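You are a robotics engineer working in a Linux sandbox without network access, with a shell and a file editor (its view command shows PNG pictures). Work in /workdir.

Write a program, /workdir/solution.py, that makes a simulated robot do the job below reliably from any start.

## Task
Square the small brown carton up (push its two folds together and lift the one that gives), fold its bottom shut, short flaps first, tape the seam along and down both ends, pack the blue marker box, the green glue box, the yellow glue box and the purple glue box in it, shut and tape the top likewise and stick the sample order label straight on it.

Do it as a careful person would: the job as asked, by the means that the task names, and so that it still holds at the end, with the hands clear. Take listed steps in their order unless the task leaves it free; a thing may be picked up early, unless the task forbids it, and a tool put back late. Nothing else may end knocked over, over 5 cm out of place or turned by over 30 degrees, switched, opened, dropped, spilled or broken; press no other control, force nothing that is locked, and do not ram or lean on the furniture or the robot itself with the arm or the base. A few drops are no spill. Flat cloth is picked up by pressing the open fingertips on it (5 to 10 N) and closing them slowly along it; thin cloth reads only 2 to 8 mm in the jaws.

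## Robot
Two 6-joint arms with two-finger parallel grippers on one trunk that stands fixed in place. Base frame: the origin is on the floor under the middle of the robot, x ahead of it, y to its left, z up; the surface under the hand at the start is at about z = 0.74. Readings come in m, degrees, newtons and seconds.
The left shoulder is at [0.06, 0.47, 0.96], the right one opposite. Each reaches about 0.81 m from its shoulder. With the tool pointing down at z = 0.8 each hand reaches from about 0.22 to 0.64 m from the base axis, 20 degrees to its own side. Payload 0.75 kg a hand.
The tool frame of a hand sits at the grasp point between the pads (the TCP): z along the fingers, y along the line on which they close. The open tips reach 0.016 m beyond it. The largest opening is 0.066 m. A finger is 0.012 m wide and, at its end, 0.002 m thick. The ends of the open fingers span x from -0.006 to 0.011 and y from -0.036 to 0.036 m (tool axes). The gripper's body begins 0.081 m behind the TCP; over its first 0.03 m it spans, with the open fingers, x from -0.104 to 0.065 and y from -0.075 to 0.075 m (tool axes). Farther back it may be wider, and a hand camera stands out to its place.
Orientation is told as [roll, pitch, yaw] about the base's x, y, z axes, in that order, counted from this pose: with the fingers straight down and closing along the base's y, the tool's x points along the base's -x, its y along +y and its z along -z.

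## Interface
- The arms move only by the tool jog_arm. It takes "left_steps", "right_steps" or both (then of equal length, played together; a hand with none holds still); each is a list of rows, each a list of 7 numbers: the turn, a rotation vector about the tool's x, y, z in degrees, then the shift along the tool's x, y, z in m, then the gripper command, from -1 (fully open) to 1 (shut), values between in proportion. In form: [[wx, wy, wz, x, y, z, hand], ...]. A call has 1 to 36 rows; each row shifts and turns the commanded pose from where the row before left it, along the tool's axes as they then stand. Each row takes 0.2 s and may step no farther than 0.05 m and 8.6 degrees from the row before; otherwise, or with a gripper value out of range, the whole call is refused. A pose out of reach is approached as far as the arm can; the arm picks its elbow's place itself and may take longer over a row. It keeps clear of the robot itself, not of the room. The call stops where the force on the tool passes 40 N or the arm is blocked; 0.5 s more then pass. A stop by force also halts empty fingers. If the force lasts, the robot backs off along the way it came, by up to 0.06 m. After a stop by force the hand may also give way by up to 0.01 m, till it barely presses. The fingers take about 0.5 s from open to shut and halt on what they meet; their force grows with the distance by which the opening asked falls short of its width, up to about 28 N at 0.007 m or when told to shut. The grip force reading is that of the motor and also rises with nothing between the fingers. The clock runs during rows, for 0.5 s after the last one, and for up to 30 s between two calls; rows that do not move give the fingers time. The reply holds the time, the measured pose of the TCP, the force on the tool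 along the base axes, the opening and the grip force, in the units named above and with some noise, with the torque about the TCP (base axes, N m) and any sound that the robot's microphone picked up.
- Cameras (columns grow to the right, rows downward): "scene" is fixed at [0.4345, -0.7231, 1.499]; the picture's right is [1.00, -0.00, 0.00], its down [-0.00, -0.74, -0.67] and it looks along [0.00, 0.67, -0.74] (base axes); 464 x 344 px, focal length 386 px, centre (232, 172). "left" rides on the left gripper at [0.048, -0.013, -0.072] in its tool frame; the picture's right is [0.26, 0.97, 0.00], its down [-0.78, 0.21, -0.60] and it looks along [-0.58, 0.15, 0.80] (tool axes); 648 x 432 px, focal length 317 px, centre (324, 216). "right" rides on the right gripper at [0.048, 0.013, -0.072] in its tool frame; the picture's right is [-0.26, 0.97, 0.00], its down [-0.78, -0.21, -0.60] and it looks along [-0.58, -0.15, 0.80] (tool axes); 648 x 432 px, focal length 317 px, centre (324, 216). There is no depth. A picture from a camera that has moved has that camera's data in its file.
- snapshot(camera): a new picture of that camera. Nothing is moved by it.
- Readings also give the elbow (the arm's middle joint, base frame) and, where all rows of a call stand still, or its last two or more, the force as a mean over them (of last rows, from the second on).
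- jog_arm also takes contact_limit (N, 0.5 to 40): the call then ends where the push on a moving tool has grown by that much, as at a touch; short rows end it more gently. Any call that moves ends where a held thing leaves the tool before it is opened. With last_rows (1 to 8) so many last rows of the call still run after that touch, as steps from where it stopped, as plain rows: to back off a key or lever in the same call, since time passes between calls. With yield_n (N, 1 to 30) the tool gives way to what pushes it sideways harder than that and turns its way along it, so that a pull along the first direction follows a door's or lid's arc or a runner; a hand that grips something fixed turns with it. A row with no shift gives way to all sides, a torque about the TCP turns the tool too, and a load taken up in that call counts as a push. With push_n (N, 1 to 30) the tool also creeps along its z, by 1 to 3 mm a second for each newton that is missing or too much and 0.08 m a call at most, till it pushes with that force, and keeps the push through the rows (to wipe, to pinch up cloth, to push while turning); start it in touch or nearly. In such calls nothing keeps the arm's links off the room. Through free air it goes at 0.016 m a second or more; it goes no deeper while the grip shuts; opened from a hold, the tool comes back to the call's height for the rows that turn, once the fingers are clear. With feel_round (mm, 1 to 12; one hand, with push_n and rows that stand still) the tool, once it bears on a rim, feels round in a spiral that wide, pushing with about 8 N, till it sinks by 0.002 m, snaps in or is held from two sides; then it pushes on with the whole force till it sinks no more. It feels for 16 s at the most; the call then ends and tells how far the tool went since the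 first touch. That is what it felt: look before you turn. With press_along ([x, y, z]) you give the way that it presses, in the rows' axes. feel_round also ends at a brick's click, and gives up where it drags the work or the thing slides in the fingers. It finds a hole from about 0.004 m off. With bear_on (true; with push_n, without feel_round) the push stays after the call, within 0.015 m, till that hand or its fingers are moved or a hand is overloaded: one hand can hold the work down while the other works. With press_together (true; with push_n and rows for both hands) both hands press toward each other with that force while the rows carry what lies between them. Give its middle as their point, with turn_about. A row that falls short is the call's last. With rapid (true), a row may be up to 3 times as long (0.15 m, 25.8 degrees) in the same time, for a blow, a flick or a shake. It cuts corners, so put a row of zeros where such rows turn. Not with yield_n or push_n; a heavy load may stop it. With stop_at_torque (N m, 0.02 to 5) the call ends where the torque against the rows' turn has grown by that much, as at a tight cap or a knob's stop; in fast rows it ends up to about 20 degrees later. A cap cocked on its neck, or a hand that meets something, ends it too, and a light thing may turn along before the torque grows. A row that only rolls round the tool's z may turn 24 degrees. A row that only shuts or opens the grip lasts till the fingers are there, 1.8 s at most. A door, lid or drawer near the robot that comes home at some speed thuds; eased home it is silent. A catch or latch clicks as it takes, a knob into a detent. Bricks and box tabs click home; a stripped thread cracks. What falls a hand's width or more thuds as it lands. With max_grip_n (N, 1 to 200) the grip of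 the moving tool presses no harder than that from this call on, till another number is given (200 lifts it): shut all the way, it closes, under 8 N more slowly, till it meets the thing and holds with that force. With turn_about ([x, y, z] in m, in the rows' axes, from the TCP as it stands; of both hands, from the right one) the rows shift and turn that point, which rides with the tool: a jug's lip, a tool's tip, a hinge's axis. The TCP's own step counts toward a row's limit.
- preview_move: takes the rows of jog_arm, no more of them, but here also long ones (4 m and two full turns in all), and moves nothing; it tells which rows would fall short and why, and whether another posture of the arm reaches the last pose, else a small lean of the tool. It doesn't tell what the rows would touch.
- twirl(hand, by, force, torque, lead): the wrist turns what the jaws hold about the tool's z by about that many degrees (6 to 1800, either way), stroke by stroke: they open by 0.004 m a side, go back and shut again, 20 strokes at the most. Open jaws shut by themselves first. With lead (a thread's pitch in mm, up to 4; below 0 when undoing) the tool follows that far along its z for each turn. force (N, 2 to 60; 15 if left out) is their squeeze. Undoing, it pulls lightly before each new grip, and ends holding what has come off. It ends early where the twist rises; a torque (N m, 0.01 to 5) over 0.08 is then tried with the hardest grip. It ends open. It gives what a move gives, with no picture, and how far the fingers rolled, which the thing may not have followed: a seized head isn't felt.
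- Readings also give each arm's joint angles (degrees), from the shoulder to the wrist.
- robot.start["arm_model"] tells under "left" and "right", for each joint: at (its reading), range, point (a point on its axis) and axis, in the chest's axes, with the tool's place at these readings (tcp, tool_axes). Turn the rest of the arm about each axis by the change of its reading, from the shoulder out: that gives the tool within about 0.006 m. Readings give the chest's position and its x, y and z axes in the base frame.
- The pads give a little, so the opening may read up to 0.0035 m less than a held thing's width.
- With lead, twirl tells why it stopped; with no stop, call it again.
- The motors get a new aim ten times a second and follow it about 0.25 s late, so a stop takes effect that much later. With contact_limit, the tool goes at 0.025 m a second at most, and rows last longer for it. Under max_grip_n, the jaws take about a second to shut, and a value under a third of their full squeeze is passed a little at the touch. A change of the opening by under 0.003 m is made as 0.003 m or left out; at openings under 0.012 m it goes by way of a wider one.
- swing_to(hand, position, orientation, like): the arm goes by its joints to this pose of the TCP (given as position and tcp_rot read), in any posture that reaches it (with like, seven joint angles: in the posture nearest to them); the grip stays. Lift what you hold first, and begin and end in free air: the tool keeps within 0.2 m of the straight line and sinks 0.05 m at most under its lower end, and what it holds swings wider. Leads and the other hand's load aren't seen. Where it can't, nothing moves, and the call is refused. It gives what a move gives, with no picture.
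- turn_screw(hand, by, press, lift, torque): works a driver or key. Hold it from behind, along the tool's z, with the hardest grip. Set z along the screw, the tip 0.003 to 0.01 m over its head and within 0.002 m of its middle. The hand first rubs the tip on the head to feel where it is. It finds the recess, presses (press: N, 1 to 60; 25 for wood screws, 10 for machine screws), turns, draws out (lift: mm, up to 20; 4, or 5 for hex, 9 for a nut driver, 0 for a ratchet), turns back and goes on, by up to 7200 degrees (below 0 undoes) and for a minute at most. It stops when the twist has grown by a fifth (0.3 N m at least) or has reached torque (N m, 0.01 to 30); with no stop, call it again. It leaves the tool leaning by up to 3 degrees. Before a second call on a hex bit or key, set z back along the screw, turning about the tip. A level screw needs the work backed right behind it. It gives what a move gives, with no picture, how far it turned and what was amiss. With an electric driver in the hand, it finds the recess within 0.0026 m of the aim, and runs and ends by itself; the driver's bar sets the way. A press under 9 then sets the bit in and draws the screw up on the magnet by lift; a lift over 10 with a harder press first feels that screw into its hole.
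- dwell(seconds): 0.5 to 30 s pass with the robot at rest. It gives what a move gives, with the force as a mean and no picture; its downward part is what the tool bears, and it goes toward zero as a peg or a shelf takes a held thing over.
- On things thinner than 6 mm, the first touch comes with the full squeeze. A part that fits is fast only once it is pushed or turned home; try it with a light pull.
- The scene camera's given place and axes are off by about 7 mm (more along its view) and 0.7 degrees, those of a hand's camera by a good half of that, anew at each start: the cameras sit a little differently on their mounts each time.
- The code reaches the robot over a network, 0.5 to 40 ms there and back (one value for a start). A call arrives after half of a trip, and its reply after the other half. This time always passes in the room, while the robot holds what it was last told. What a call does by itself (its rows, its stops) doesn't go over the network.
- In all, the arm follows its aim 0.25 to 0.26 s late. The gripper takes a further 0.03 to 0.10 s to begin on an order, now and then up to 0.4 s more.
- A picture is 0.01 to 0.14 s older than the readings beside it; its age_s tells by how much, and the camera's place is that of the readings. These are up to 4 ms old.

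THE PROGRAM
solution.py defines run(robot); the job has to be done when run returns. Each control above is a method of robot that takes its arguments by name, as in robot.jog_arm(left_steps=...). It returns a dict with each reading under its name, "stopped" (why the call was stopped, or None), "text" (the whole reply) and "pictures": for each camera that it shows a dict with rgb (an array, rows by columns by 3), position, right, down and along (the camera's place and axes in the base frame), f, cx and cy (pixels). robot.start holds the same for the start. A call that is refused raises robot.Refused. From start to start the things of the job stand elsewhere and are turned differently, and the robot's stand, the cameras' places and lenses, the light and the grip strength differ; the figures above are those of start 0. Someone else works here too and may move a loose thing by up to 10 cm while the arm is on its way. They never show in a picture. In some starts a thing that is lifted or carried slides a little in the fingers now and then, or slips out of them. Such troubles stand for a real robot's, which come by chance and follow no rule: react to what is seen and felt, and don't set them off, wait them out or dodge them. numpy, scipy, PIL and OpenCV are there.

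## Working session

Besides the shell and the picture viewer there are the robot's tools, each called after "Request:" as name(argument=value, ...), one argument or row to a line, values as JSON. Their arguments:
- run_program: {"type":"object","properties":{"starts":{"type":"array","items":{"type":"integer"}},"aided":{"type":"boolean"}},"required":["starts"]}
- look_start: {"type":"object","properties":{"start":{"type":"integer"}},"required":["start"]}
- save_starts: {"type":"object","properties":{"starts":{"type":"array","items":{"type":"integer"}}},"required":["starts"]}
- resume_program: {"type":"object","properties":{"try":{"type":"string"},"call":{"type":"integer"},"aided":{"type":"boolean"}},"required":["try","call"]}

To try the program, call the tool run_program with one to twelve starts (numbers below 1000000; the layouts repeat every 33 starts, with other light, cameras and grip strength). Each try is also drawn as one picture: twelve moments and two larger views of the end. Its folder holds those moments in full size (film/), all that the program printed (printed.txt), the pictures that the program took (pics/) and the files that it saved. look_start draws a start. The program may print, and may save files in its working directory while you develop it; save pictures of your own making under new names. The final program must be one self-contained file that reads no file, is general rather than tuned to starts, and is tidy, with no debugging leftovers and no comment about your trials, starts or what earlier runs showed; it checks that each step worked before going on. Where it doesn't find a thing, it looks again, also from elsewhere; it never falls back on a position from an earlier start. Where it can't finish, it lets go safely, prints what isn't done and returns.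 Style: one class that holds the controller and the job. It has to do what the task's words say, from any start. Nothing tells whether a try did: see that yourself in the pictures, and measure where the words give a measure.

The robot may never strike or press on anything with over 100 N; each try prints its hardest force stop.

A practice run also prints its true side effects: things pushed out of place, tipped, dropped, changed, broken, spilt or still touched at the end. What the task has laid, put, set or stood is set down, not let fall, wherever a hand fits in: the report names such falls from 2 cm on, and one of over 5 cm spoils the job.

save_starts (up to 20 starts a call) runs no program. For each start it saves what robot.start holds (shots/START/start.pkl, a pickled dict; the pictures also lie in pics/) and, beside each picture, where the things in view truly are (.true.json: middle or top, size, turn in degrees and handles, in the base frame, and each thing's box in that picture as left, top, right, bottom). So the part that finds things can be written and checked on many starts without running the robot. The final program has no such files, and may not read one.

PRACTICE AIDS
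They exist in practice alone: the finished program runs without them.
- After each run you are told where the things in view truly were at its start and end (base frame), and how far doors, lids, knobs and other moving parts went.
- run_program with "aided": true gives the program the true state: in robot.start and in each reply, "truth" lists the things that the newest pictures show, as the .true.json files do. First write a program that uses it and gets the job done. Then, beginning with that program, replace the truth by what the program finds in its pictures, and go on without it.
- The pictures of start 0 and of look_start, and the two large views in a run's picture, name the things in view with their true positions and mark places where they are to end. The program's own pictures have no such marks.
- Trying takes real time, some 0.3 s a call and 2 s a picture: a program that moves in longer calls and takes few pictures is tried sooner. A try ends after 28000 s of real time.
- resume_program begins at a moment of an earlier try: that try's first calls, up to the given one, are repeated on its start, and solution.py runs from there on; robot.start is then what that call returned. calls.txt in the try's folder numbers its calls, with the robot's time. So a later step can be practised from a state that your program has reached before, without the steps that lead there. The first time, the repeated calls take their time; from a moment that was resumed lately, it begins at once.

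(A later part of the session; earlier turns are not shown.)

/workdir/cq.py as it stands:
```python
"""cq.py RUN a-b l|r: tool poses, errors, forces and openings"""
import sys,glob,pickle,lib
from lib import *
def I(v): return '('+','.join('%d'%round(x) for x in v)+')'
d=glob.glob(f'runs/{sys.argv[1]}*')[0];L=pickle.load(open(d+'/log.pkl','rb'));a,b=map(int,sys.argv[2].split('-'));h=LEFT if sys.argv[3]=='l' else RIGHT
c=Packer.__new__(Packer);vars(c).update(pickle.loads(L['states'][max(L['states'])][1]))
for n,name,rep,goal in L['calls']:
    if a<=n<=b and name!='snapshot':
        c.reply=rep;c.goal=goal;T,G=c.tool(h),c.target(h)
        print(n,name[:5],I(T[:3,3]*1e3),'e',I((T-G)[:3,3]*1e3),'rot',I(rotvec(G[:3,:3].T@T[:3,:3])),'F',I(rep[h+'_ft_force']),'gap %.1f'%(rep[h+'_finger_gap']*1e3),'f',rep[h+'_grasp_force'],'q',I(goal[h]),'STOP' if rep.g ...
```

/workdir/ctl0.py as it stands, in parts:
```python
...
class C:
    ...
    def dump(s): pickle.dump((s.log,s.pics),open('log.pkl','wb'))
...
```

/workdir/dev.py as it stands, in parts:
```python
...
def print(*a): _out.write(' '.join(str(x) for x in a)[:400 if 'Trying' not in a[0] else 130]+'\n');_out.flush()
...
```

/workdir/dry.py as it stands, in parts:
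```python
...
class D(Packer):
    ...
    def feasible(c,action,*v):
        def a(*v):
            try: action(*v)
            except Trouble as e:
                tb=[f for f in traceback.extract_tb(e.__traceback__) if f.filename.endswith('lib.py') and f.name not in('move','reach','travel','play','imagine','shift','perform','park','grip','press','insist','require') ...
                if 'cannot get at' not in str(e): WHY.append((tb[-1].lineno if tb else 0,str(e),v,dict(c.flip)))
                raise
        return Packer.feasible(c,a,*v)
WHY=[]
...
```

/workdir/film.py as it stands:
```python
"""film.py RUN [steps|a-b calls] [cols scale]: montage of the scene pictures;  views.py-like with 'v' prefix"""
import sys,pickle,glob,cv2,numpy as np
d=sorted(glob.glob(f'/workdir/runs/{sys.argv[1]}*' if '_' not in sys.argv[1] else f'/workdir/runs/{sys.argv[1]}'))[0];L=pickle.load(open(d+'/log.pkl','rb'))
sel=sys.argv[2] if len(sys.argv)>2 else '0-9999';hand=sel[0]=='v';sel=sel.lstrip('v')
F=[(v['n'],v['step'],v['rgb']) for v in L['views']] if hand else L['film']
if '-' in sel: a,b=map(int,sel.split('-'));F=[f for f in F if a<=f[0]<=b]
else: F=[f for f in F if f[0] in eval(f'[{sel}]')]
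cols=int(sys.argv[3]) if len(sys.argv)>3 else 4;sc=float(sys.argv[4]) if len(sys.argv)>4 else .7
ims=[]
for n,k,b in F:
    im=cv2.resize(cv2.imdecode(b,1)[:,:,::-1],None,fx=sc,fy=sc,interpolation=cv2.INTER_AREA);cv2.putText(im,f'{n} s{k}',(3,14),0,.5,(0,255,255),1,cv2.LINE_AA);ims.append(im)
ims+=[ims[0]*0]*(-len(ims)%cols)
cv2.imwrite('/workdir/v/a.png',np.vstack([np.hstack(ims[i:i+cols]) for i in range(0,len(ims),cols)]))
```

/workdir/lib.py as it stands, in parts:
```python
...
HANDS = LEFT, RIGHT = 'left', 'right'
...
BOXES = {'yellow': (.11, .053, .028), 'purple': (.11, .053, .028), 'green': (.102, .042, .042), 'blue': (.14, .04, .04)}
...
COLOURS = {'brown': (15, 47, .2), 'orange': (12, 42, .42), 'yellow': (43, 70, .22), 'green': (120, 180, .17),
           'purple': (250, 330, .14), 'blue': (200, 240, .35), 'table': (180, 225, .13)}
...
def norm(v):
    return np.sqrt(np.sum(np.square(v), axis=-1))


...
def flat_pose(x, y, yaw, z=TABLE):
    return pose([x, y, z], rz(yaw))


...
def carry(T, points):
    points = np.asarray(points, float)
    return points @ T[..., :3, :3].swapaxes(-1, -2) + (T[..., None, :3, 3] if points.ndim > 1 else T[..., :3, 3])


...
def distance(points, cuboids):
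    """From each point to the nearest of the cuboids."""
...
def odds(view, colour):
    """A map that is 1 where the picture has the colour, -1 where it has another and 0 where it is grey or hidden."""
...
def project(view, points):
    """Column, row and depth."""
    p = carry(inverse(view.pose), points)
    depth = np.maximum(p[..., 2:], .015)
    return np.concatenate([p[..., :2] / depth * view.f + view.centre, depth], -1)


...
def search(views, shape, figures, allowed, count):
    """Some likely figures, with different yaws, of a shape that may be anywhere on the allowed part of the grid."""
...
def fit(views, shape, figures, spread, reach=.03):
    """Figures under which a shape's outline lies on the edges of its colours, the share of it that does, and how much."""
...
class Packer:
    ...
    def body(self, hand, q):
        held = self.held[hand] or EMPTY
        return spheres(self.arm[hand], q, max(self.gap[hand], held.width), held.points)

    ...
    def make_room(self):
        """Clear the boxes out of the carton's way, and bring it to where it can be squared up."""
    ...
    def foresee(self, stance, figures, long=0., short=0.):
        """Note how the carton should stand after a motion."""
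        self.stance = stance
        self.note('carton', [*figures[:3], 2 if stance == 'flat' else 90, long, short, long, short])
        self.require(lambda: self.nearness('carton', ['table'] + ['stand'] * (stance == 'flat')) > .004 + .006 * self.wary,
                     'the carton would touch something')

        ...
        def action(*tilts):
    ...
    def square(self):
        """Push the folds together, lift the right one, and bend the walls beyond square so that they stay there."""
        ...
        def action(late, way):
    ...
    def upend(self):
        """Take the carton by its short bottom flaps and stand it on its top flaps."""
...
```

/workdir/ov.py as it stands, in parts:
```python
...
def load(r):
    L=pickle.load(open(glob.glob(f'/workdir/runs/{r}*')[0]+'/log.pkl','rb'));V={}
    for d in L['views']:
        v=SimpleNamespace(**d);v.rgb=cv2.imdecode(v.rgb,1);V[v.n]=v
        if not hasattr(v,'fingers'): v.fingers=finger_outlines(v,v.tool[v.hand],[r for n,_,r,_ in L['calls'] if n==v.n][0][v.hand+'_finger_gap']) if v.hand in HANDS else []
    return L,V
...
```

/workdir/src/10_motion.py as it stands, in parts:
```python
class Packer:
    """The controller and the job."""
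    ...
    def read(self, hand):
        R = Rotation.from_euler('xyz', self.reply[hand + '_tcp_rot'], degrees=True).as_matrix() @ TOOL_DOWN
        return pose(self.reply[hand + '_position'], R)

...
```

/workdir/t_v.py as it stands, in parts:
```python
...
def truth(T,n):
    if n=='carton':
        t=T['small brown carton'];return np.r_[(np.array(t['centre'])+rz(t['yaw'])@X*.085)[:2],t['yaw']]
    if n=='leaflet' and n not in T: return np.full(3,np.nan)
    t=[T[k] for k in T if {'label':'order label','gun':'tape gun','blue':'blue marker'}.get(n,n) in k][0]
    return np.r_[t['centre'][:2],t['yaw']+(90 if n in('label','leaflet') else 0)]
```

```bash
cd /workdir && cat dry.py; grep -h -A1 '^== 2 ' runs/*/out.txt | grep 'do action' | sort | uniq -c; grep -l 'do action \[38, ' runs/*/out.txt
```

```text
"""kinematic dry run of the whole job on layouts; everything goes as foreseen"""
import lib,sys,json,glob,pickle,time,traceback,os
from lib import *
np.set_printoptions(precision=3,suppress=True,linewidth=220)
def layout(s):
    T={}
    for f in glob.glob(f'shots/{s}/pics/*.true.json'):
        for t in json.load(open(f))['things']: T[t['name']]=t
    for f in glob.glob(f'runs/065_start{s}/views.pkl'): T.update(pickle.load(open(f,'rb'))[1])
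    if os.path.exists('layouts.pkl'): T.update(pickle.load(open('layouts.pkl','rb')).get(s,{}).get('T',{}))
    return T
from t_v import truth
class D(Packer):
    def __init__(c,s):
        Packer.__init__(c,SimpleNamespace(start={h+k:v for h in HANDS for k,v in(('_tcp_rot',[0,0,0]),('_position',[0,0,0]),('_joint angles',[0]*7),('_finger_gap',.005))}))
        c.goal={h:REST for h in HANDS};T=layout(s);c.why={};c.adrift={h:False for h in HANDS};c.moved=[]
        c.mount={h:pose([.048,-.013*SIDE[h],-.072],frame([-.58,.15*SIDE[h],.8],[.26*SIDE[h],.97,0])) for h in HANDS}
        for n in('carton','gun','label',*BOXES):
            try: f=truth(T,n)
            except (IndexError,KeyError):
                if n!='gun': raise Trouble('no '+n)
                f=np.array([.45,-.58,0])
            if n in('label','gun'): f[2]=wrap(f[2],180)
            c.note(n,np.r_[f,2,0,0,0,0] if n=='carton' else f)
        P=np.vstack([np.vstack(c.world[n]) for n in c.world if n in c.place and n!='gun'])
        dy=np.clip(c.place['carton'][1]+.085,-.1,.12)
        c.home=dict(c.place);c.table=block([P[:,0].min()-.03,-.7,0],[.8,max(P[:,1].max()+.01,.47),1]);c.world['leaflet']=[cuboid(flat_pose(max(.62,c.place['carton'][0]+.25),0,0)@pose(R=ry(35)),(.03,.5,.34),(.01,0,.17))]
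        L=pickle.load(open('layouts.pkl','rb')).get(s) if os.path.exists('layouts.pkl') else None
        if os.path.exists(f'/tmp/sv{s}.pkl'): L=pickle.load(open(f'/tmp/sv{s}.pkl','rb'))
        if L: c.table=L['table'];c.world['leaflet']=L['world']['leaflet']
    def survey(c): pass
    def call(c,*a,**k): pass
    def expect(c,good,t):
        if 'no room' in t and not good: raise Trouble(t)
    def joints(c,h): return c.goal[h]
    def tool(c,h): return c.target(h)
    def confirm(c,*a): pass
    def inspect(c,*a,**k): return True
    def find_label(c): c.park(RIGHT);return np.zeros(3)
    def look_inside(c,n):
        if not c.rehearsal: c.gap[LEFT]=OPEN;c.travel({LEFT:c.vantage(LEFT,c.rim()[:3,3],np.array([-.02,.03,.33]))})
        c.seen=getattr(c,'seen',0)+(not c.rehearsal)
        return .03 if c.seen>3 and n=='purple' else PACKING[n][0][0]
    def route(c,h,end,k):
        d=c.clearance(h,end)
        if d<.012: c.moved.append(f'T{c.title[:14]}{h[0]}{d*1e3:.0f}')
        return Packer.route(c,h,end,k)
    def picture(c,h): pass
    def align_scene(c): pass
    def feel_table(c): pass
    def recognise(c,*a): return True
    def slide(c,g):
        if not c.rehearsal: c.moved.append('slide'+c.title[:9]+str(np.round(g,3)))
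        Packer.slide(c,g)
    def put_aside(c,n):
        if c.rehearsal: return Packer.put_aside(c,n)
        WHY.clear();c.moved.append('?'+n[0]+str(np.round(c.place[n],2)));Packer.put_aside(c,n);c.moved.pop();c.moved.append(n[0])
    def pick(c,n,*g):
        if not c.rehearsal and (len(g)>3 and (g[0]%180 or g[2] or g[3] or not 0<g[1]<30)): c.moved.insert(0,n[0]+str(g).replace(' ',''))
        Packer.pick(c,n,*g)
    def tow(c,n,*g):
        if not c.rehearsal: c.moved.insert(0,'TOW'+n[0]+str(np.round(g,2)))
        Packer.tow(c,n,*g)
    def probe(c,m): c.move(m,speed=.08)
    def play(c,paths,hold=1,gaps=None,pushes=None,**o):
        if c.rehearsal: return c.imagine(paths,gaps or {})
        c.gap.update(gaps or {})
        for h in paths: c.goal[h]=paths[h][-1]
    def joints(c,h): return getattr(c,'goal',{h:REST})[h]
    def imagine(c,paths,gaps):
        try: Packer.imagine(c,paths,gaps)
        except Trouble as e:
            x=''
            for h in paths:
                q=np.array(paths[h])
                if h in str(e) and 'limits' in str(e): x='torque' if c.strength(h,q).min()<0 else str(np.round(q[np.minimum(leeway(q)-2.5,np.abs(q[:,4])-10).argmin()]))
                if h in str(e) and 'touch' in str(e):
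                    ce,r=c.body(h,q);x=str({n:(float(round(d.min(),3)),int(d.min(0).argmin())-len(r)) for n in c.world if n not in c.touching for d in [distance(ce,c.world[n])-r] if d.min()<.001})
            raise Trouble(str(e)+' '+x)
    def feasible(c,action,*v):
        def a(*v):
            try: action(*v)
            except Trouble as e:
                tb=[f for f in traceback.extract_tb(e.__traceback__) if f.filename.endswith('lib.py') and f.name not in('move','reach','travel','play','imagine','shift','perform','park','grip','press','insist','require')]
                if 'cannot get at' not in str(e): WHY.append((tb[-1].lineno if tb else 0,str(e),v,dict(c.flip)))
                raise
        return Packer.feasible(c,a,*v)
WHY=[]
SRC=open('lib.py').read().split('\n')
def go(s,verbose=6,start=None,stop=None):
    t0=time.time()
    try: c=D(s)
    except Trouble as e: return f'{s} {e}'
    o=f'{s:2d} '
    for title,step in c.steps().items():
        WHY.clear();c.title=title
        try: step()
        except Trouble as e:
            o+=f'{c.moved} FAIL {title}: {e}';seen=set()
            for l,w,v,fl in sorted(WHY,key=lambda w:-w[0]):
                if (l,w[:22]) not in seen and len(seen)<verbose: seen.add((l,w[:22]));o+=f'\n      {SRC[l-1].strip()[:70]} | {w} {list(fl.values())}'
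            return o
        if title in('make room','fold the short bottom flaps','fold the short top flaps'): o+='%.2f,%.2f,%.0f '%tuple(c.place['carton'][:3])
    return o+' '.join(c.moved)+' ok %.0fs'%(time.time()-t0)
if __name__=='__main__':
    from multiprocessing import Pool
    S=[int(a) for a in sys.argv[1:]] or range(33)
    with Pool(2) as p:
        ok=[]
        for o in p.imap(partial(go,verbose=6 if len(S)<4 else 2),S):
            if ' ok ' in o and len(S)>8 and 'slide' not in o and '(' not in o and 'TOW' not in o: ok.append(o[:2]+'/'+o.split()[-1])
            else: print(o,flush=True)
        print('ok',*ok)
      1   do action [-90] [0, 0]
     35   do action [28, -90] [0, 0]
      1   do action [38, -90] [0, 0]
      1   do action [48, -90] [0, 0]
      7   do action [90] [1, 0]
      1   do action [] [0, 0]
runs/090_start104/out.txt
```

```bash
cd /workdir && cat > t_sq.py <<'E'
"""which variant squares each layout"""
import dry,sys
from dry import *
class E(D):
    def perform(c,action,variants=((),),hands=HANDS,touching=()):
        def told(*v):
            if not c.rehearsal: c.last=v
            return action(*v)
        return Packer.perform(c,told,variants,hands,touching)
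def go(s):
    c=E(s);c.title=''
    try:
        f0=c.place['carton'][:3];c.make_room();f=c.place['carton'][:3];c.square();v=c.last;c.upend()
        return f'{s:2d} from {np.round(f0,2)} at {np.round(f,2)} {v} {c.last} feeder {np.round(c.place["label"],2)} gun {np.round(c.place["gun"],2)} edge {c.table[0,0]:.2f}'
    except Trouble as e: return f'{s} {e}'
if __name__=='__main__':
    from multiprocessing import Pool
    with Pool(2) as p:
        for o in p.imap(go,[int(a) for a in sys.argv[1:]] or range(33)): print(o.replace('np.float64',''),flush=True)
E
OMP_NUM_THREADS=1 python3 t_sq.py; sed -n '/^== 2/,/^== 3/p' runs/090_start104/out.txt | cut -c1-120
```

```text
 0 from [  0.32  -0.12 -93.  ] at [  0.41  -0.03 -90.  ] (28, -90) (0.05, 20, 0.365, 0) feeder [ 0.51 -0.39  8.  ] gun [ 0.4  -0.56  4.  ] edge 0.12
 1 from [  0.42  -0.14 -62.  ] at [  0.43  -0.05 -90.  ] (28, -90) (0.025, 27, 0.365, 0) feeder [ 0.52 -0.43 -4.  ] gun [ 0.46 -0.59 -7.  ] edge 0.19
 2 from [  0.35  -0.02 -77.  ] at [  0.39   0.09 -72.  ] (28, -90) (0.05, 20, 0.365, 0) feeder [ 0.38 -0.29 -8.  ] gun [ 0.42 -0.47 -9.  ] edge 0.10
 3 from [  0.35  -0.12 -75.  ] at [   0.41   -0.05 -100.  ] (28, -90) (0.05, 20, 0.365, 0) feeder [ 0.48 -0.38  9.  ] gun [ 0.39 -0.52  0.  ] edge 0.13
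 4 from [  0.3   -0.13 -68.  ] at [   0.43    0.01 -100.  ] (28, -90) (0.025, 27, 0.365, 0) feeder [ 0.41 -0.39 10.  ] gun [ 0.41 -0.57  9.  ] edge 0.16
 5 from [  0.37  -0.01 -75.  ] at [  0.47   0.05 -72.  ] (48, -90) (0.025, 27, 0.365, 0) feeder [ 0.38 -0.28  4.  ] gun [ 0.48 -0.48 17.  ] edge 0.19
 6 from [  0.32  -0.09 -79.  ] at [   0.37   -0.01 -100.  ] (28, -90) (0.05, 20, 0.365, 0) feeder [ 0.44 -0.35  7.  ] gun [ 0.45 -0.53 13.  ] edge 0.13
 7 from [  0.38   0.04 -90.  ] at [   0.39    0.07 -100.  ] (28, -90) (0.05, 20, 0.365, 0) feeder [ 0.48 -0.26  0.  ] gun [ 0.39 -0.4  10.  ] edge 0.12
 8 from [  0.48  -0.01 -90.  ] at [  0.43  -0.01 -90.  ] (28, -90) (0.025, 27, 0.365, 0) feeder [ 0.57 -0.31  0.  ] gun [ 0.49 -0.45 10.  ] edge 0.29
 9 from [  0.38  -0.01 -90.  ] at [   0.39    0.01 -100.  ] (28, -90) (0.05, 20, 0.365, 0) feeder [ 0.48 -0.31  0.  ] gun [ 0.39 -0.45 10.  ] edge 0.19
10 from [  0.51  -0.09 -90.  ] at [   0.41   -0.03 -100.  ] (28, -90) (0.05, 20, 0.365, 0) feeder [  0.48  -0.38 -13.  ] gun [ 0.49 -0.58 -2.  ] edge 0.23
11 from [  0.47  -0.07 -76.  ] at [  0.39  -0.03 -90.  ] (28, -90) (0.05, 20, 0.365, 0) feeder [ 0.52 -0.33 -6.  ] gun [ 0.51 -0.54 21.  ] edge 0.23
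12 from [  0.48  -0.06 -90.  ] at [  0.43  -0.05 -90.  ] (28, -90) (0.025, 27, 0.365, 0) feeder [ 0.57 -0.36  0.  ] gun [ 0.49 -0.5  10.  ] edge 0.28
13 from [  0.48  -0.01 -90.  ] at [  0.43  -0.01 -90.  ] (28, -90) (0.025, 27, 0.365, 0) feeder [ 0.57 -0.31  0.  ] gun [ 0.49 -0.45 10.  ] edge 0.29
14 from [  0.33  -0.14 -99.  ] at [   0.41   -0.05 -100.  ] (28, -90) (0.05, 20, 0.365, 0) feeder [ 0.5  -0.38  6.  ] gun [ 0.42 -0.58 17.  ] edge 0.18
15 from [  0.43  -0.04 -75.  ] at [  0.43  -0.05 -90.  ] (28, -90) (0.025, 27, 0.365, 0) feeder [ 0.63 -0.34 24.  ] gun [ 0.56 -0.52  5.  ] edge 0.28
16 from [  0.39  -0.07 -86.  ] at [   0.39   -0.03 -100.  ] (28, -90) (0.05, 20, 0.365, 0) feeder [ 0.45 -0.39 13.  ] gun [ 0.4  -0.57 13.  ] edge 0.14
17 from [  0.48  -0.06 -90.  ] at [  0.43  -0.05 -90.  ] (28, -90) (0.025, 27, 0.365, 0) feeder [ 0.57 -0.36  0.  ] gun [ 0.49 -0.5  10.  ] edge 0.28
18 from [   0.43   -0.17 -108.  ] at [  0.43  -0.05 -90.  ] (28, -90) (0.025, 27, 0.365, 0) feeder [  0.59  -0.38 -35.  ] gun [  0.56  -0.59 -11.  ] edge 0.24
19 from [  0.5   -0.02 -90.  ] at [  0.49  -0.01 -90.  ] (28, -90) (0, 27, 0.385, 0) feeder [ 0.69 -0.28 15.  ] gun [ 0.63 -0.44 -6.  ] edge 0.33
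20 from [  0.38   0.03 -89.  ] at [  0.39   0.13 -72.  ] (48, -90) (0.05, 20, 0.365, 0) feeder [ 0.36 -0.25 -3.  ] gun [ 0.41 -0.4  -3.  ] edge 0.19
21 from [  0.38  -0.11 -90.  ] at [   0.43   -0.05 -100.  ] (28, -90) (0.025, 27, 0.365, 0) feeder [ 0.48 -0.41  0.  ] gun [ 0.39 -0.55 10.  ] edge 0.19
22 from [  0.38   0.04 -90.  ] at [   0.39    0.07 -100.  ] (28, -90) (0.05, 20, 0.365, 0) feeder [ 0.48 -0.26  0.  ] gun [ 0.39 -0.4  10.  ] edge 0.19
23 from [   0.45   -0.12 -102.  ] at [  0.43  -0.05 -90.  ] (28, -90) (0.025, 27, 0.365, 0) feeder [  0.62  -0.34 -13.  ] gun [ 0.44 -0.51  0.  ] edge 0.24
24 from [  0.38  -0.09 -78.  ] at [   0.43   -0.01 -100.  ] (28, -90) (0.025, 27, 0.365, 0) feeder [ 0.5  -0.34 11.  ] gun [ 0.37 -0.52 17.  ] edge 0.15
25 from [  0.33  -0.1  -84.  ] at [  0.41  -0.05 -90.  ] (28, -90) (0.05, 20, 0.365, 0) feeder [  0.54  -0.38 -24.  ] gun [ 0.46 -0.57  7.  ] edge 0.13
26 from [  0.49  -0.13 -84.  ] at [  0.49  -0.01 -90.  ] (28, -90) (0, 27, 0.385, 0) feeder [ 0.64 -0.39 11.  ] gun [ 0.53 -0.53  2.  ] edge 0.34
27 from [   0.41   -0.13 -115.  ] at [   0.43   -0.05 -100.  ] (28, -90) (0.025, 27, 0.365, 0) feeder [ 0.49 -0.4  -2.  ] gun [ 0.41 -0.58 11.  ] edge 0.14
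28 from [  0.36  -0.06 -85.  ] at [  0.41   0.03 -72.  ] (28, -90) (0.05, 20, 0.365, 0) feeder [  0.37  -0.33 -14.  ] gun [ 0.45 -0.58  0.  ] edge 0.18
29 from [  0.32  -0.02 -96.  ] at [   0.41    0.03 -100.  ] (28, -90) (0.05, 20, 0.365, 0) feeder [ 0.5  -0.29 10.  ] gun [ 0.45 -0.58  0.  ] edge 0.14
30 from [  0.43  -0.06 -90.  ] at [   0.43   -0.03 -100.  ] (28, -90) (0.025, 27, 0.365, 0) feeder [ 0.52 -0.36  0.  ] gun [ 0.45 -0.58  0.  ] edge 0.23
31 from [  0.38  -0.06 -90.  ] at [   0.39   -0.03 -100.  ] (28, -90) (0.05, 20, 0.365, 0) feeder [ 0.48 -0.36  0.  ] gun [ 0.45 -0.58  0.  ] edge 0.21
32 from [   0.42   -0.02 -123.  ] at [   0.41   -0.05 -100.  ] (28, -90) (0.05, 20, 0.365, 0) feeder [ 0.56 -0.29 -1.  ] gun [ 0.47 -0.49 17.  ] edge 0.24
== 2 square the carton up n80 t155
  do action [38, -90] [0, 0]
  conf 83 carton (1,0,0) 67 2
  see 108 carton  (453,94,-73,85,0,1,1,-1) moved(6,-18,-1) err(0,2,1) 0.87 313
[110] end B(451,100,742) y-74 t0 LW85 
== 3 stand it on its top n110 t208
```

```bash
cd /workdir && python3 film.py 112_start119 0-140 3 1; ls runs/112_start119/film | head -20
```

```text
00_0s.png
01_19s.png
02_34s.png
03_61s.png
04_104s.png
05_127s.png
06_141s.png
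07_157s.png
08_173s.png
09_208s.png
10_226s.png
11_255s.png
```

```bash
cd /workdir && cat > t_mv.py <<'E'
import glob,re
for d in sorted(glob.glob('runs/*_start*'))[-75:]:
    try: L=open(d+'/out.txt').read().split('\n')
    except: continue
    h='';last=''
    for l in L:
        if l.startswith('=='): h=l[3:28]
        if l.startswith('Trying'): last=l.split(': ',1)[1][:40]
        if l.startswith('  do'): last=''
        m=re.search(r'see \d+ (\w+) .*moved\((-?\d+),(-?\d+),(-?\d+)',l)
        if m and (abs(int(m[2]))>22 or abs(int(m[3]))>22): print(d[5:],h,m[1],m[2],m[3],m[4],'|',last)
E
python3 t_mv.py
```

```text
077_start26 15 fold the long top flap carton 19 34 1 | stopped in row 15 (left hand): the arm w
077_start26 15 fold the long top flap carton 17 35 1 | stopped in row 14 (left hand): the arm w
083_start33 6 tape the bottom n161 t2 gun -4 -32 49 | the gun is not in the fingers
083_start39 1 make room n39 t44 blue 58 52 -2 | the blue box is not in the fingers
083_start40 2 square the carton up n9 carton -5 -23 1 | 
088_start69 14 fold the short top fla carton -38 10 -1 | 
089_start68 2 square the carton up n7 carton 9 -24 0 | 
090_start106 2 square the carton up n8 carton -6 -24 -1 | 
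093_start104 10 pack the yellow box n2 yellow 10 29 0 | stopped in row 4 (left hand): the force 
094_start110 2 square the carton up n7 carton -13 -79 0 | 
094_start110 2 square the carton up n7 carton -9 -68 0 | 
094_start111 14 fold the short top fla carton -25 6 0 | 
094_start111 15 fold the long top flap carton 14 31 -1 | stopped in row 14 (left hand): the arm w
094_start111 15 fold the long top flap carton 12 31 0 | stopped in row 13 (left hand): the arm w
094_start111 15 fold the long top flap carton 13 31 1 | stopped in row 13 (left hand): the arm w
095_start108 10 pack the yellow box n2 carton -25 11 1 | the yellow box lay too far from the midd
097_start113 1 make room n39 t44 yellow 76 15 -2 | the yellow is not where it was
097_start113 14 fold the short top fla carton -26 12 -2 | 
097_start113 16 tape the top n428 t793 carton 68 -47 27 | the tape has not come off the gun
097_start120 1 make room n39 t44 green -40 -54 2 | the green is not where it was
100_start120 15 fold the long top flap carton 39 47 1 | 
100_start120 15 fold the long top flap carton 30 54 0 | 
101_start121 1 make room n39 t45 yellow -20 65 -2 | the yellow is not where it was
101_start122 10 pack the yellow box n2 yellow 26 -43 0 | the yellow is not where it was
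106_start127 1 make room n39 t44 green -61 -60 -1 | the green is not where it was
106_start127 16 tape the top n472 t928 gun 32 5 -1 | the gun is not where it was
106_start129 6 tape the bottom n157 t2 gun 28 6 0 | the gun is not where it was
112_start117 12 pack the green box n34 green -91 2 -1 | the green box is not in the fingers
112_start119 2 square the carton up n8 carton -8 33 -1 | 
112_start126 14 fold the short top fla carton 23 -19 3 | something is in the way of a short flap
```

```bash
cd /workdir && python3 cq.py 112_start118 207-224 r | cut -c1-140; grep SHORT runs/112_start118/out.txt | cut -c1-260; python3 ov.py 112_start117 350:green,357:green,363:green,388:green 2 0.8
```

```text
208 jog_a (383,-388,1141) e (-1,2,-3) rot (0,0,0) F (3,1,-3) gap 21.8 f 32.1 q (13,-13,90,0,88,13) 
209 jog_a (597,-494,978) e (-1,0,-3) rot (0,0,0) F (1,1,-2) gap 21.8 f 31.9 q (8,14,113,-112,26,-25) 
210 jog_a (569,-451,865) e (-1,0,-5) rot (0,0,0) F (0,0,-2) gap 21.8 f 32.1 q (6,20,118,-140,11,-35) 
211 jog_a (567,-451,797) e (-2,0,-3) rot (0,0,0) F (-4,0,0) gap 21.8 f 32.1 q (6,32,118,-161,21,-14) 
212 jog_a (570,-451,766) e (1,0,0) rot (0,0,0) F (-4,0,1) gap 21.8 f 31.8 q (6,38,117,-164,25,-10) 
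213 jog_a (571,-451,764) e (2,1,-2) rot (0,1,0) F (-1,-1,2) gap 49.8 f 0.0 q (6,38,117,-164,25,-10) 
214 jog_a (567,-453,832) e (-2,-2,-4) rot (0,0,0) F (4,1,-4) gap 49.8 f 0.1 q (6,26,119,-154,16,-21) 
215 jog_a (590,-489,840) e (26,172,-189) rot (-32,9,-2) F (-4,0,1) gap 65.8 f 0.0 q (-36,29,68,-134,-79,-48) 
216 swing (590,-490,840) e (0,-1,0) rot (0,0,0) F (0,1,1) gap 65.8 f 0.1 q (-1,27,110,-158,0,-19) 
217 jog_a (561,-660,1030) e (-3,1,1) rot (0,0,0) F (-6,5,-1) gap 65.8 f 0.1 q (-36,29,68,-134,-79,-48) 
219 jog_a (462,-576,1089) e (-3,-1,1) rot (0,0,0) F (4,-3,1) gap 65.8 f 0.1 q (-30,-10,110,-136,-53,-57) 
223 jog_a (462,-576,1088) e (-4,0,1) rot (0,0,0) F (4,-1,0) gap 65.8 f 0.1 q (-30,-10,110,-136,-53,-57) 
224 jog_a (320,-181,885) e (-1,1,-3) rot (0,0,0) F (2,0,3) gap 65.8 f 0.1 q (29,25,147,-46,-78,-163) 
SHORT 215 ['right hand out of reach, approached as far as the arm can: row 7 (row 7: joint 4 at its end (1 is at the shoulder); short by 0.025 m and 4.0 degrees)']Traceback (most recent call last):
  File "/workdir/ov.py", line 27, in <module>
    n,*names=a.split(':');v=V[int(n)];im=v.rgb.copy()
                            ~^^^^^^^^
KeyError: 357
```

View /workdir/v/a.png

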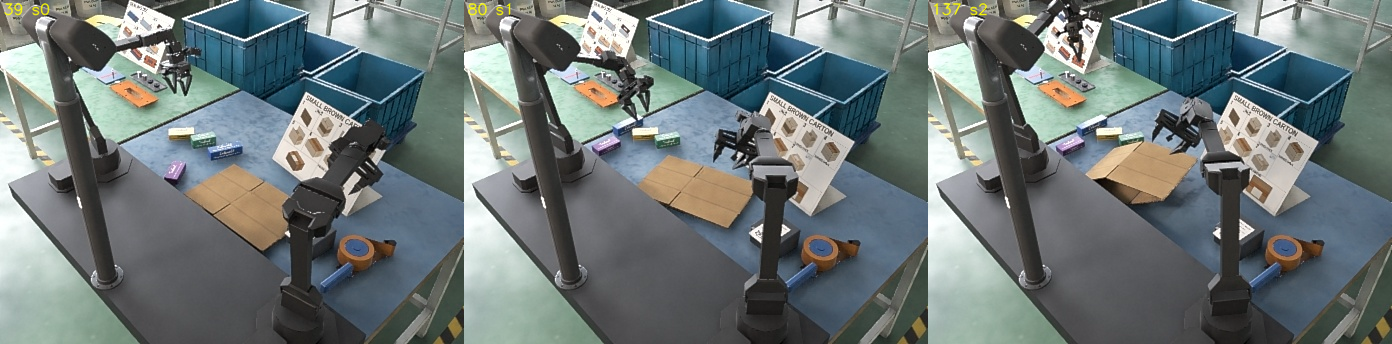

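```bash
cd /workdir && python3 ov.py 112_start117 350:green,363:green,388:green,392:held 2 0.8
```

```text
(no output)
```

View /workdir/v/a.png

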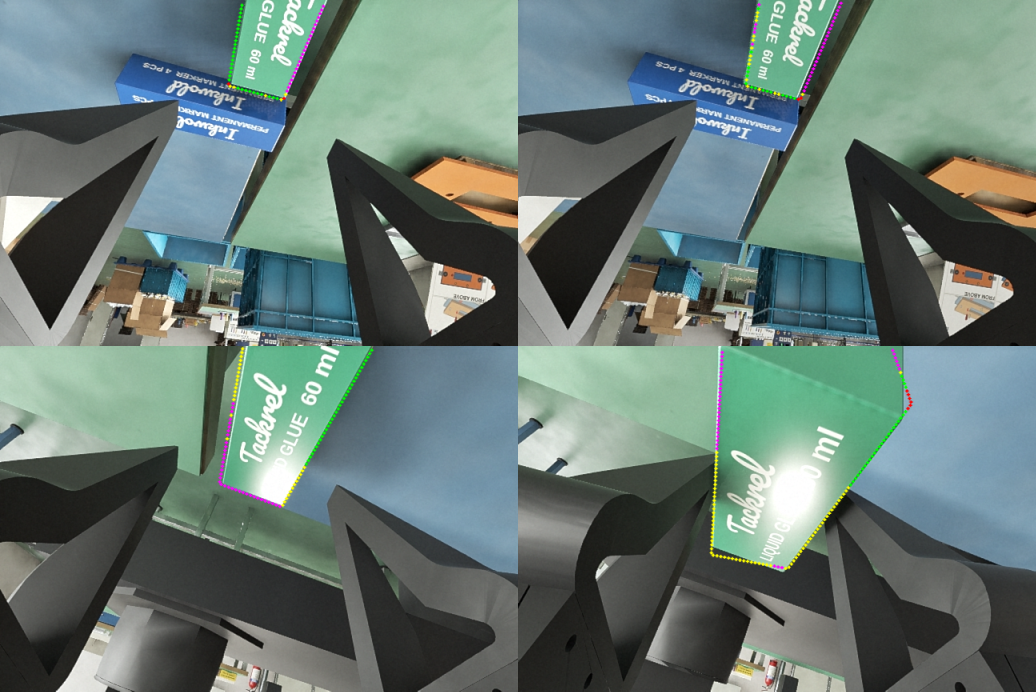

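```bash
cd /workdir && cat > t_gr.py <<'E'
import glob,pickle,lib
from lib import *
from ov import load
B,Tb=[],[]
for d in sorted(glob.glob('runs/*_start*'))[-60:]:
    try: L,V=load(d[5:])
    except Exception as e: continue
    if 1 not in L['states']: continue
    st=pickle.loads(L['states'][1][1]);edge=st['table'][:,1].max();b=[];t=[]
    for v in V.values():
        if v.hand!='left' or 'green' not in v.place or v.step>12 or v.held['left']: continue
        rgb=cv2.GaussianBlur((v.rgb/255/v.white).astype(np.float32),(0,0),.6);h,s,val=cv2.split(cv2.cvtColor(rgb,cv2.COLOR_RGB2HSV));s=s*val/(val+.03);s=s*(1+np.clip((val-.79)/.16+.5,0,1))
        def get(P):
            px=project(v,P);ok=(px[:,0]>2)&(px[:,0]<645)&(px[:,1]>2)&(px[:,1]<429)&(px[:,2]>.03)&(px[:,2]<.5);px=np.int32(px[ok]);o=np.c_[h[px[:,1],px[:,0]],s[px[:,1],px[:,0]],val[px[:,1],px[:,0]]]
            return o[(o[:,0]>90)&(o[:,0]<190)&(o[:,1]>.12)]
        r=np.random.default_rng(0)
        P=np.c_[r.uniform(-.048,.048,300),r.uniform(-.019,.019,300),np.full(300,.042)];b.append(get(carry(flat_pose(*v.place['green']),P)))
        P=np.c_[r.uniform(.2,.6,300),r.uniform(.06,.25,300)+edge,np.full(300,.74)];t.append(get(P))
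    if not b: continue
    b,t=np.vstack(b),np.vstack(t)
    if len(b)>100 and len(t)>100:
        f=lambda a:'h%3.0f %3.0f %3.0f s%.2f %.2f %.2f v%.2f'%(*np.percentile(a[:,0],[10,50,90]),*np.percentile(a[:,1],[10,50,90]),np.median(a[:,2]))
        print(d[5:],f(b),'|',f(t));B.append(b);Tb.append(t)
pickle.dump((B,Tb),open('/tmp/gr.pkl','wb'))
E
python3 t_gr.py | awk '!seen[substr($1,5)]++'
```

```text
083_start39 h152 153 157 s0.18 0.45 0.49 v0.57 | h141 145 153 s0.14 0.24 0.26 v0.60
087_start68 h147 149 153 s0.23 0.37 0.46 v0.71 | h129 134 138 s0.17 0.20 0.25 v0.71
087_start69 h151 152 158 s0.22 0.40 0.44 v0.62 | h141 146 152 s0.14 0.21 0.23 v0.64
087_start70 h153 154 164 s0.16 0.45 0.48 v0.64 | h146 154 163 s0.13 0.15 0.18 v0.75
088_start66 h150 153 154 s0.20 0.40 0.47 v0.67 | h138 146 152 s0.13 0.15 0.24 v0.76
090_start101 h157 159 164 s0.25 0.41 0.47 v0.68 | h153 156 161 s0.23 0.25 0.29 v0.70
090_start103 h153 154 162 s0.22 0.44 0.60 v0.73 | h136 145 155 s0.14 0.19 0.23 v0.81
090_start106 h163 168 177 s0.17 0.29 0.40 v0.83 | h148 170 185 s0.13 0.17 0.20 v0.84
094_start107 h141 149 150 s0.17 0.42 0.48 v0.57 | h127 142 149 s0.12 0.13 0.17 v0.73
094_start110 h152 153 166 s0.23 0.43 0.48 v0.66 | h136 153 171 s0.15 0.19 0.23 v0.76
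094_start111 h154 155 160 s0.21 0.38 0.46 v0.66 | h150 163 185 s0.13 0.15 0.18 v0.76
097_start113 h137 147 149 s0.20 0.39 0.48 v0.57 | h131 135 139 s0.16 0.23 0.25 v0.57
097_start115 h154 155 166 s0.22 0.45 0.50 v0.63 | h149 153 157 s0.17 0.19 0.22 v0.67
097_start116 h152 155 157 s0.23 0.46 0.50 v0.69 | h141 154 163 s0.13 0.18 0.23 v0.50
097_start120 h149 151 159 s0.22 0.43 0.49 v0.66 | h138 140 143 s0.17 0.22 0.25 v0.70
101_start122 h152 154 162 s0.18 0.37 0.44 v0.61 | h143 151 163 s0.13 0.16 0.19 v0.68
101_start123 h151 153 155 s0.19 0.47 0.50 v0.48 | h144 148 155 s0.13 0.19 0.26 v0.54
101_start124 h150 153 156 s0.26 0.44 0.49 v0.68 | h145 151 159 s0.15 0.25 0.36 v0.77
106_start127 h152 153 167 s0.22 0.43 0.49 v0.71 | h135 147 160 s0.15 0.24 0.32 v0.82
106_start129 h153 154 157 s0.21 0.43 0.48 v0.61 | h149 156 174 s0.12 0.13 0.16 v0.77
106_start130 h143 151 154 s0.17 0.41 0.48 v0.55 | h132 148 156 s0.12 0.15 0.19 v0.65
110_start109 h151 154 159 s0.17 0.42 0.48 v0.63 | h138 145 147 s0.17 0.21 0.25 v0.67
110_start112 h153 154 164 s0.20 0.36 0.48 v0.71 | h145 157 172 s0.13 0.15 0.25 v0.84
110_start114 h154 155 161 s0.22 0.38 0.44 v0.68 | h146 151 156 s0.17 0.19 0.21 v0.70
110_start117 h152 155 162 s0.16 0.33 0.50 v0.75 | h142 155 164 s0.13 0.17 0.22 v0.81
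112_start118 h150 152 156 s0.17 0.37 0.44 v0.56 | h139 148 152 s0.12 0.14 0.17 v0.63
112_start119 h156 158 164 s0.17 0.32 0.45 v0.64 | h159 166 174 s0.13 0.16 0.19 v0.76
112_start126 h151 155 161 s0.18 0.35 0.47 v0.65 | h145 165 184 s0.13 0.16 0.19 v0.76
```

```bash
cd /workdir && cat > t_gr2.py <<'E'
import glob,pickle,lib,sys
from lib import *
from ov import load
D=[]
for d in sorted(glob.glob('runs/*_start*'))[-60:]:
    try: L,V=load(d[5:])
    except Exception as e: continue
    if 1 not in L['states']: continue
    st=pickle.loads(L['states'][1][1]);T0=pickle.loads(L['states'][1][2])
    off=np.median([st['place'][n][:2]-[t['centre'][:2] for k,t in T0.items() if k.startswith(n) and k.endswith('box')][0] for n in BOXES],0)
    for v in V.values():
        t=v.truth.get('green glue box')
        if v.hand!='left' or not t or v.step>12 or v.held['left'] or 'green' not in v.place or abs(t['centre'][2]-.761)>.002 or t['tilt']>2: continue
        f=np.r_[t['centre'][:2]+off,t['yaw']];p=project(v,np.r_[f[:2],.76])
        if norm(v.place['green'][:2]-f[:2])<.015 and 30<p[0]<618 and -40<p[1]<400 and p[2]<.5: D.append((d[5:],v,f,st['table'][:,1].max()-f[1]))
pickle.dump(D,open('/tmp/gr2.pkl','wb'));print(len(D))
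E
python3 t_gr2.py; cat > t_gr3.py <<'E'
import pickle,lib
from lib import *
D=pickle.load(open('/tmp/gr2.pkl','rb'));o0=lib.odds
def three(lo,hi):
    def f(view,colour):
        if 'x' not in view.odds:
            m=[]
            for t in lo,hi:
                view.odds={};lib.COLOURS['green']=(120,180,t);m.append(o0(view,colour))
            view.odds['x']=(m[0]+m[1])/2
        return view.odds['x']
    return f
for name,th,fn in [(t,t,o0) for t in(.17,.23,.26,.29,.32)]+[(p,0,three(*p)) for p in((.17,.3),(.22,.32))]:
    lib.odds=fn;lib.COLOURS['green']=(120,180,th);R=[]
    for d,v,f,e in D:
        v.odds={};r=fit([v],partial(resting_shape,'green'),f+(.003,-.003,2),np.array([.03,.03,15]),.02);R.append((norm(r.figures[:2]-f[:2])*1e3,abs(r.figures[2]-f[2]),r.share,r.count,e))
    R=np.array(R);o=str(name)
    for k in R[:,4]<.08,R[:,4]>=.08:
        r=R[k];o+=' | n%d err %.1f %.1f yaw %.1f %.1f share<.8: %d <.6: %d count %d %d'%(len(r),*np.percentile(r[:,0],[50,95]),*np.percentile(r[:,1],[50,95]),(r[:,2]<.8).sum(),(r[:,2]<.6).sum(),*np.percentile(r[:,3],[5,50]))
    print(o)
E
OMP_NUM_THREADS=1 python3 t_gr3.py
```

```text
251
0.17 | n57 err 2.6 5.0 yaw 0.5 6.6 share<.8: 17 <.6: 11 count 0 43 | n194 err 2.0 4.2 yaw 0.6 2.0 share<.8: 31 <.6: 25 count 0 50
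0.23 | n57 err 2.5 4.3 yaw 0.5 2.0 share<.8: 15 <.6: 11 count 0 41 | n194 err 2.1 4.3 yaw 0.6 2.0 share<.8: 30 <.6: 26 count 0 47
0.26 | n57 err 2.9 4.4 yaw 0.6 2.4 share<.8: 18 <.6: 11 count 0 47 | n194 err 2.1 4.2 yaw 0.7 2.3 share<.8: 32 <.6: 27 count 0 45
0.29 | n57 err 3.0 4.7 yaw 0.4 2.0 share<.8: 21 <.6: 13 count 0 46 | n194 err 2.2 4.4 yaw 0.7 2.6 share<.8: 38 <.6: 27 count 0 44
0.32 | n57 err 3.1 5.0 yaw 0.6 2.0 share<.8: 21 <.6: 15 count 0 45 | n194 err 2.3 4.8 yaw 0.8 2.9 share<.8: 54 <.6: 30 count 0 43
(0.17, 0.3) | n57 err 2.4 4.4 yaw 0.4 2.0 share<.8: 13 <.6: 11 count 0 40 | n194 err 2.2 4.2 yaw 0.6 2.2 share<.8: 29 <.6: 26 count 0 45
(0.22, 0.32) | n57 err 2.8 4.4 yaw 0.5 2.0 share<.8: 17 <.6: 11 count 0 45 | n194 err 2.1 4.2 yaw 0.7 2.5 share<.8: 36 <.6: 26 count 0 44
```

```bash
cd /workdir && cat sv.py | head -20; grep -h 'do nudge' runs/*/out.txt | sort | uniq -c; cat > t_nu.py <<'E'
import dry
from dry import *
class E(D):
    def imagine(c,paths,gaps):
        D.imagine(c,paths,gaps)
        for h in paths:
            ce,r=c.body(h,np.array(paths[h]));d=(distance(ce,c.world['carton'])-r)[:,8:];LOG.append((d.min(),int(d.min(0).argmin())+8))
LOG=[]
for place in (.383,.028,-26),(.38,.025,-25),(.4,.04,-25),(.375,.01,-20):
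  c=E(18);c.world={k:v for k,v in c.world.items() if k in('table','stand')};c.foresee('upright',np.array(place),-19,-19);c.touching=['carton']
  for name,a,b in ('purple',.05,.028),('purple',.03,.044),('blue',.004,-.008),('blue',-.02,-.008),('green',-.03,-.015),('yellow',.012,0),('yellow',-.012,0):
    o=f'{name[0]}{np.sign(a-b):+.0f}'
    for lean,turn in product((12,20,28,36),(180,0)):
        r='-'
        for fl in 0,1:
            c.flip={LEFT:fl};WHY.clear();LOG.clear()
            if c.feasible(c.nudge,name,a,b,lean,turn): r='%d@%d'%(min(LOG)[0]*1e3,min(LOG)[1]);break
        o+=f' {lean}/{turn}:{r:6s}'
    print(o)
  print()
E
python3 t_nu.py
```

```text
import pickle,glob,sys,os
import lib
from lib import *
np.set_printoptions(precision=3,suppress=True,linewidth=200)
# harvest surveys into layouts.pkl and print errors of the survey
src=open('dev.py').read();exec(src[src.index('def true_place'):src.index('class Dev')])
L=pickle.load(open('layouts.pkl','rb')) if os.path.exists('layouts.pkl') else {}
for d in sorted(sum((glob.glob(f'runs/{r}_*') for r in sys.argv[1:]),[])):
    s=int(d.split('start')[1]);S=pickle.load(open(d+'/log.pkl','rb'))['states']
    if 1 not in S: print(s,'no survey');continue
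    st=pickle.loads(S[1][1]);T=pickle.loads(S[1][2]);o=f'{s%33:2d} {s} '
    for n,f in st['place'].items():
        t=true_place(T,n,'flat')
        if t is not None:
            e=np.r_[(f[:2]-t[:2])*1e3,wrap(f[2]-t[2],180)]
            if np.abs(e).max()>4: o+=f' {n} err{np.round(e)}'
    print(o,'gun',st['place']['gun'],'label',st['place']['label'],'edge %.2f'%st['table'][0,0])
    if T: L[s%33]=dict(T=T,table=st['table'],world=st['world'])
pickle.dump(L,open('layouts.pkl','wb'))
      2   do nudge [12, 180] [0]
      3   do nudge [20, 0] [0]
     30   do nudge [20, 180] [0]
p+1 12/180:-      12/0:-      20/180:0@12   20/0:-13@16 28/180:-2@12  28/0:-2@9   36/180:-5@12  36/0:-5@9  
p-1 12/180:-      12/0:-      20/180:-      20/0:-      28/180:-      28/0:-      36/180:-      36/0:-     
b+1 12/180:12@12  12/0:12@9   20/180:6@16   20/0:11@9   28/180:-12@16 28/0:9@9    36/180:-28@16 36/0:6@9   
b-1 12/180:-      12/0:-      20/180:-      20/0:-      28/180:-      28/0:-      36/180:-      36/0:-     
g-1 12/180:-      12/0:-      20/180:-      20/0:-      28/180:-      28/0:-      36/180:-      36/0:-     
y+1 12/180:-      12/0:-      20/180:7@9    20/0:-9@16  28/180:3@9    28/0:3@12   36/180:-1@9   36/0:-1@12 
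y-1 12/180:-      12/0:-      20/180:-      20/0:-      28/180:-      28/0:-      36/180:-      36/0:-     

p+1 12/180:-      12/0:-      20/180:0@12   20/0:-13@16 28/180:-2@12  28/0:-2@9   36/180:-5@12  36/0:-5@9  
p-1 12/180:-      12/0:-      20/180:-      20/0:-      28/180:-      28/0:-      36/180:-      36/0:-     
b+1 12/180:12@12  12/0:12@9   20/180:6@16   20/0:11@9   28/180:-12@16 28/0:9@9    36/180:-28@16 36/0:6@9   
b-1 12/180:-      12/0:-      20/180:-      20/0:-      28/180:-      28/0:-      36/180:-      36/0:-     
g-1 12/180:-      12/0:-      20/180:-      20/0:-      28/180:-      28/0:-      36/180:-      36/0:-     
y+1 12/180:-      12/0:-      20/180:7@9    20/0:-9@16  28/180:3@9    28/0:3@12   36/180:-1@9   36/0:-1@12 
y-1 12/180:-      12/0:-      20/180:-      20/0:-      28/180:-      28/0:-      36/180:-      36/0:-     

p+1 12/180:-      12/0:-      20/180:0@12   20/0:-13@16 28/180:-2@12  28/0:-2@9   36/180:-5@12  36/0:-5@9  
p-1 12/180:-      12/0:-      20/180:-      20/0:-      28/180:-      28/0:-      36/180:-      36/0:-     
b+1 12/180:12@12  12/0:12@9   20/180:6@16   20/0:11@9   28/180:-12@16 28/0:9@9    36/180:-28@16 36/0:6@9   
b-1 12/180:-      12/0:-      20/180:-      20/0:-      28/180:-      28/0:-      36/180:-      36/0:-     
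g-1 12/180:-      12/0:-      20/180:-      20/0:-      28/180:-      28/0:-      36/180:-      36/0:-     
y+1 12/180:-      12/0:-      20/180:7@9    20/0:-9@16  28/180:3@9    28/0:3@12   36/180:-1@9   36/0:-1@12 
y-1 12/180:-      12/0:-      20/180:-      20/0:-      28/180:-      28/0:-      36/180:-      36/0:-     

p+1 12/180:-      12/0:-      20/180:0@12   20/0:-13@16 28/180:-2@12  28/0:-2@9   36/180:-5@12  36/0:-5@9  
p-1 12/180:-      12/0:-      20/180:-      20/0:-      28/180:-      28/0:-      36/180:-      36/0:-     
b+1 12/180:12@12  12/0:12@9   20/180:6@16   20/0:11@9   28/180:-12@16 28/0:9@9    36/180:-28@16 36/0:6@9   
b-1 12/180:-      12/0:-      20/180:-      20/0:-      28/180:-      28/0:-      36/180:-      36/0:-     
g-1 12/180:-      12/0:-      20/180:-      20/0:-      28/180:-      28/0:-      36/180:-      36/0:-     
y+1 12/180:-      12/0:-      20/180:7@9    20/0:-9@16  28/180:3@9    28/0:3@12   36/180:-1@9   36/0:-1@12 
y-1 12/180:-      12/0:-      20/180:-      20/0:-      28/180:-      28/0:-      36/180:-      36/0:-     
```

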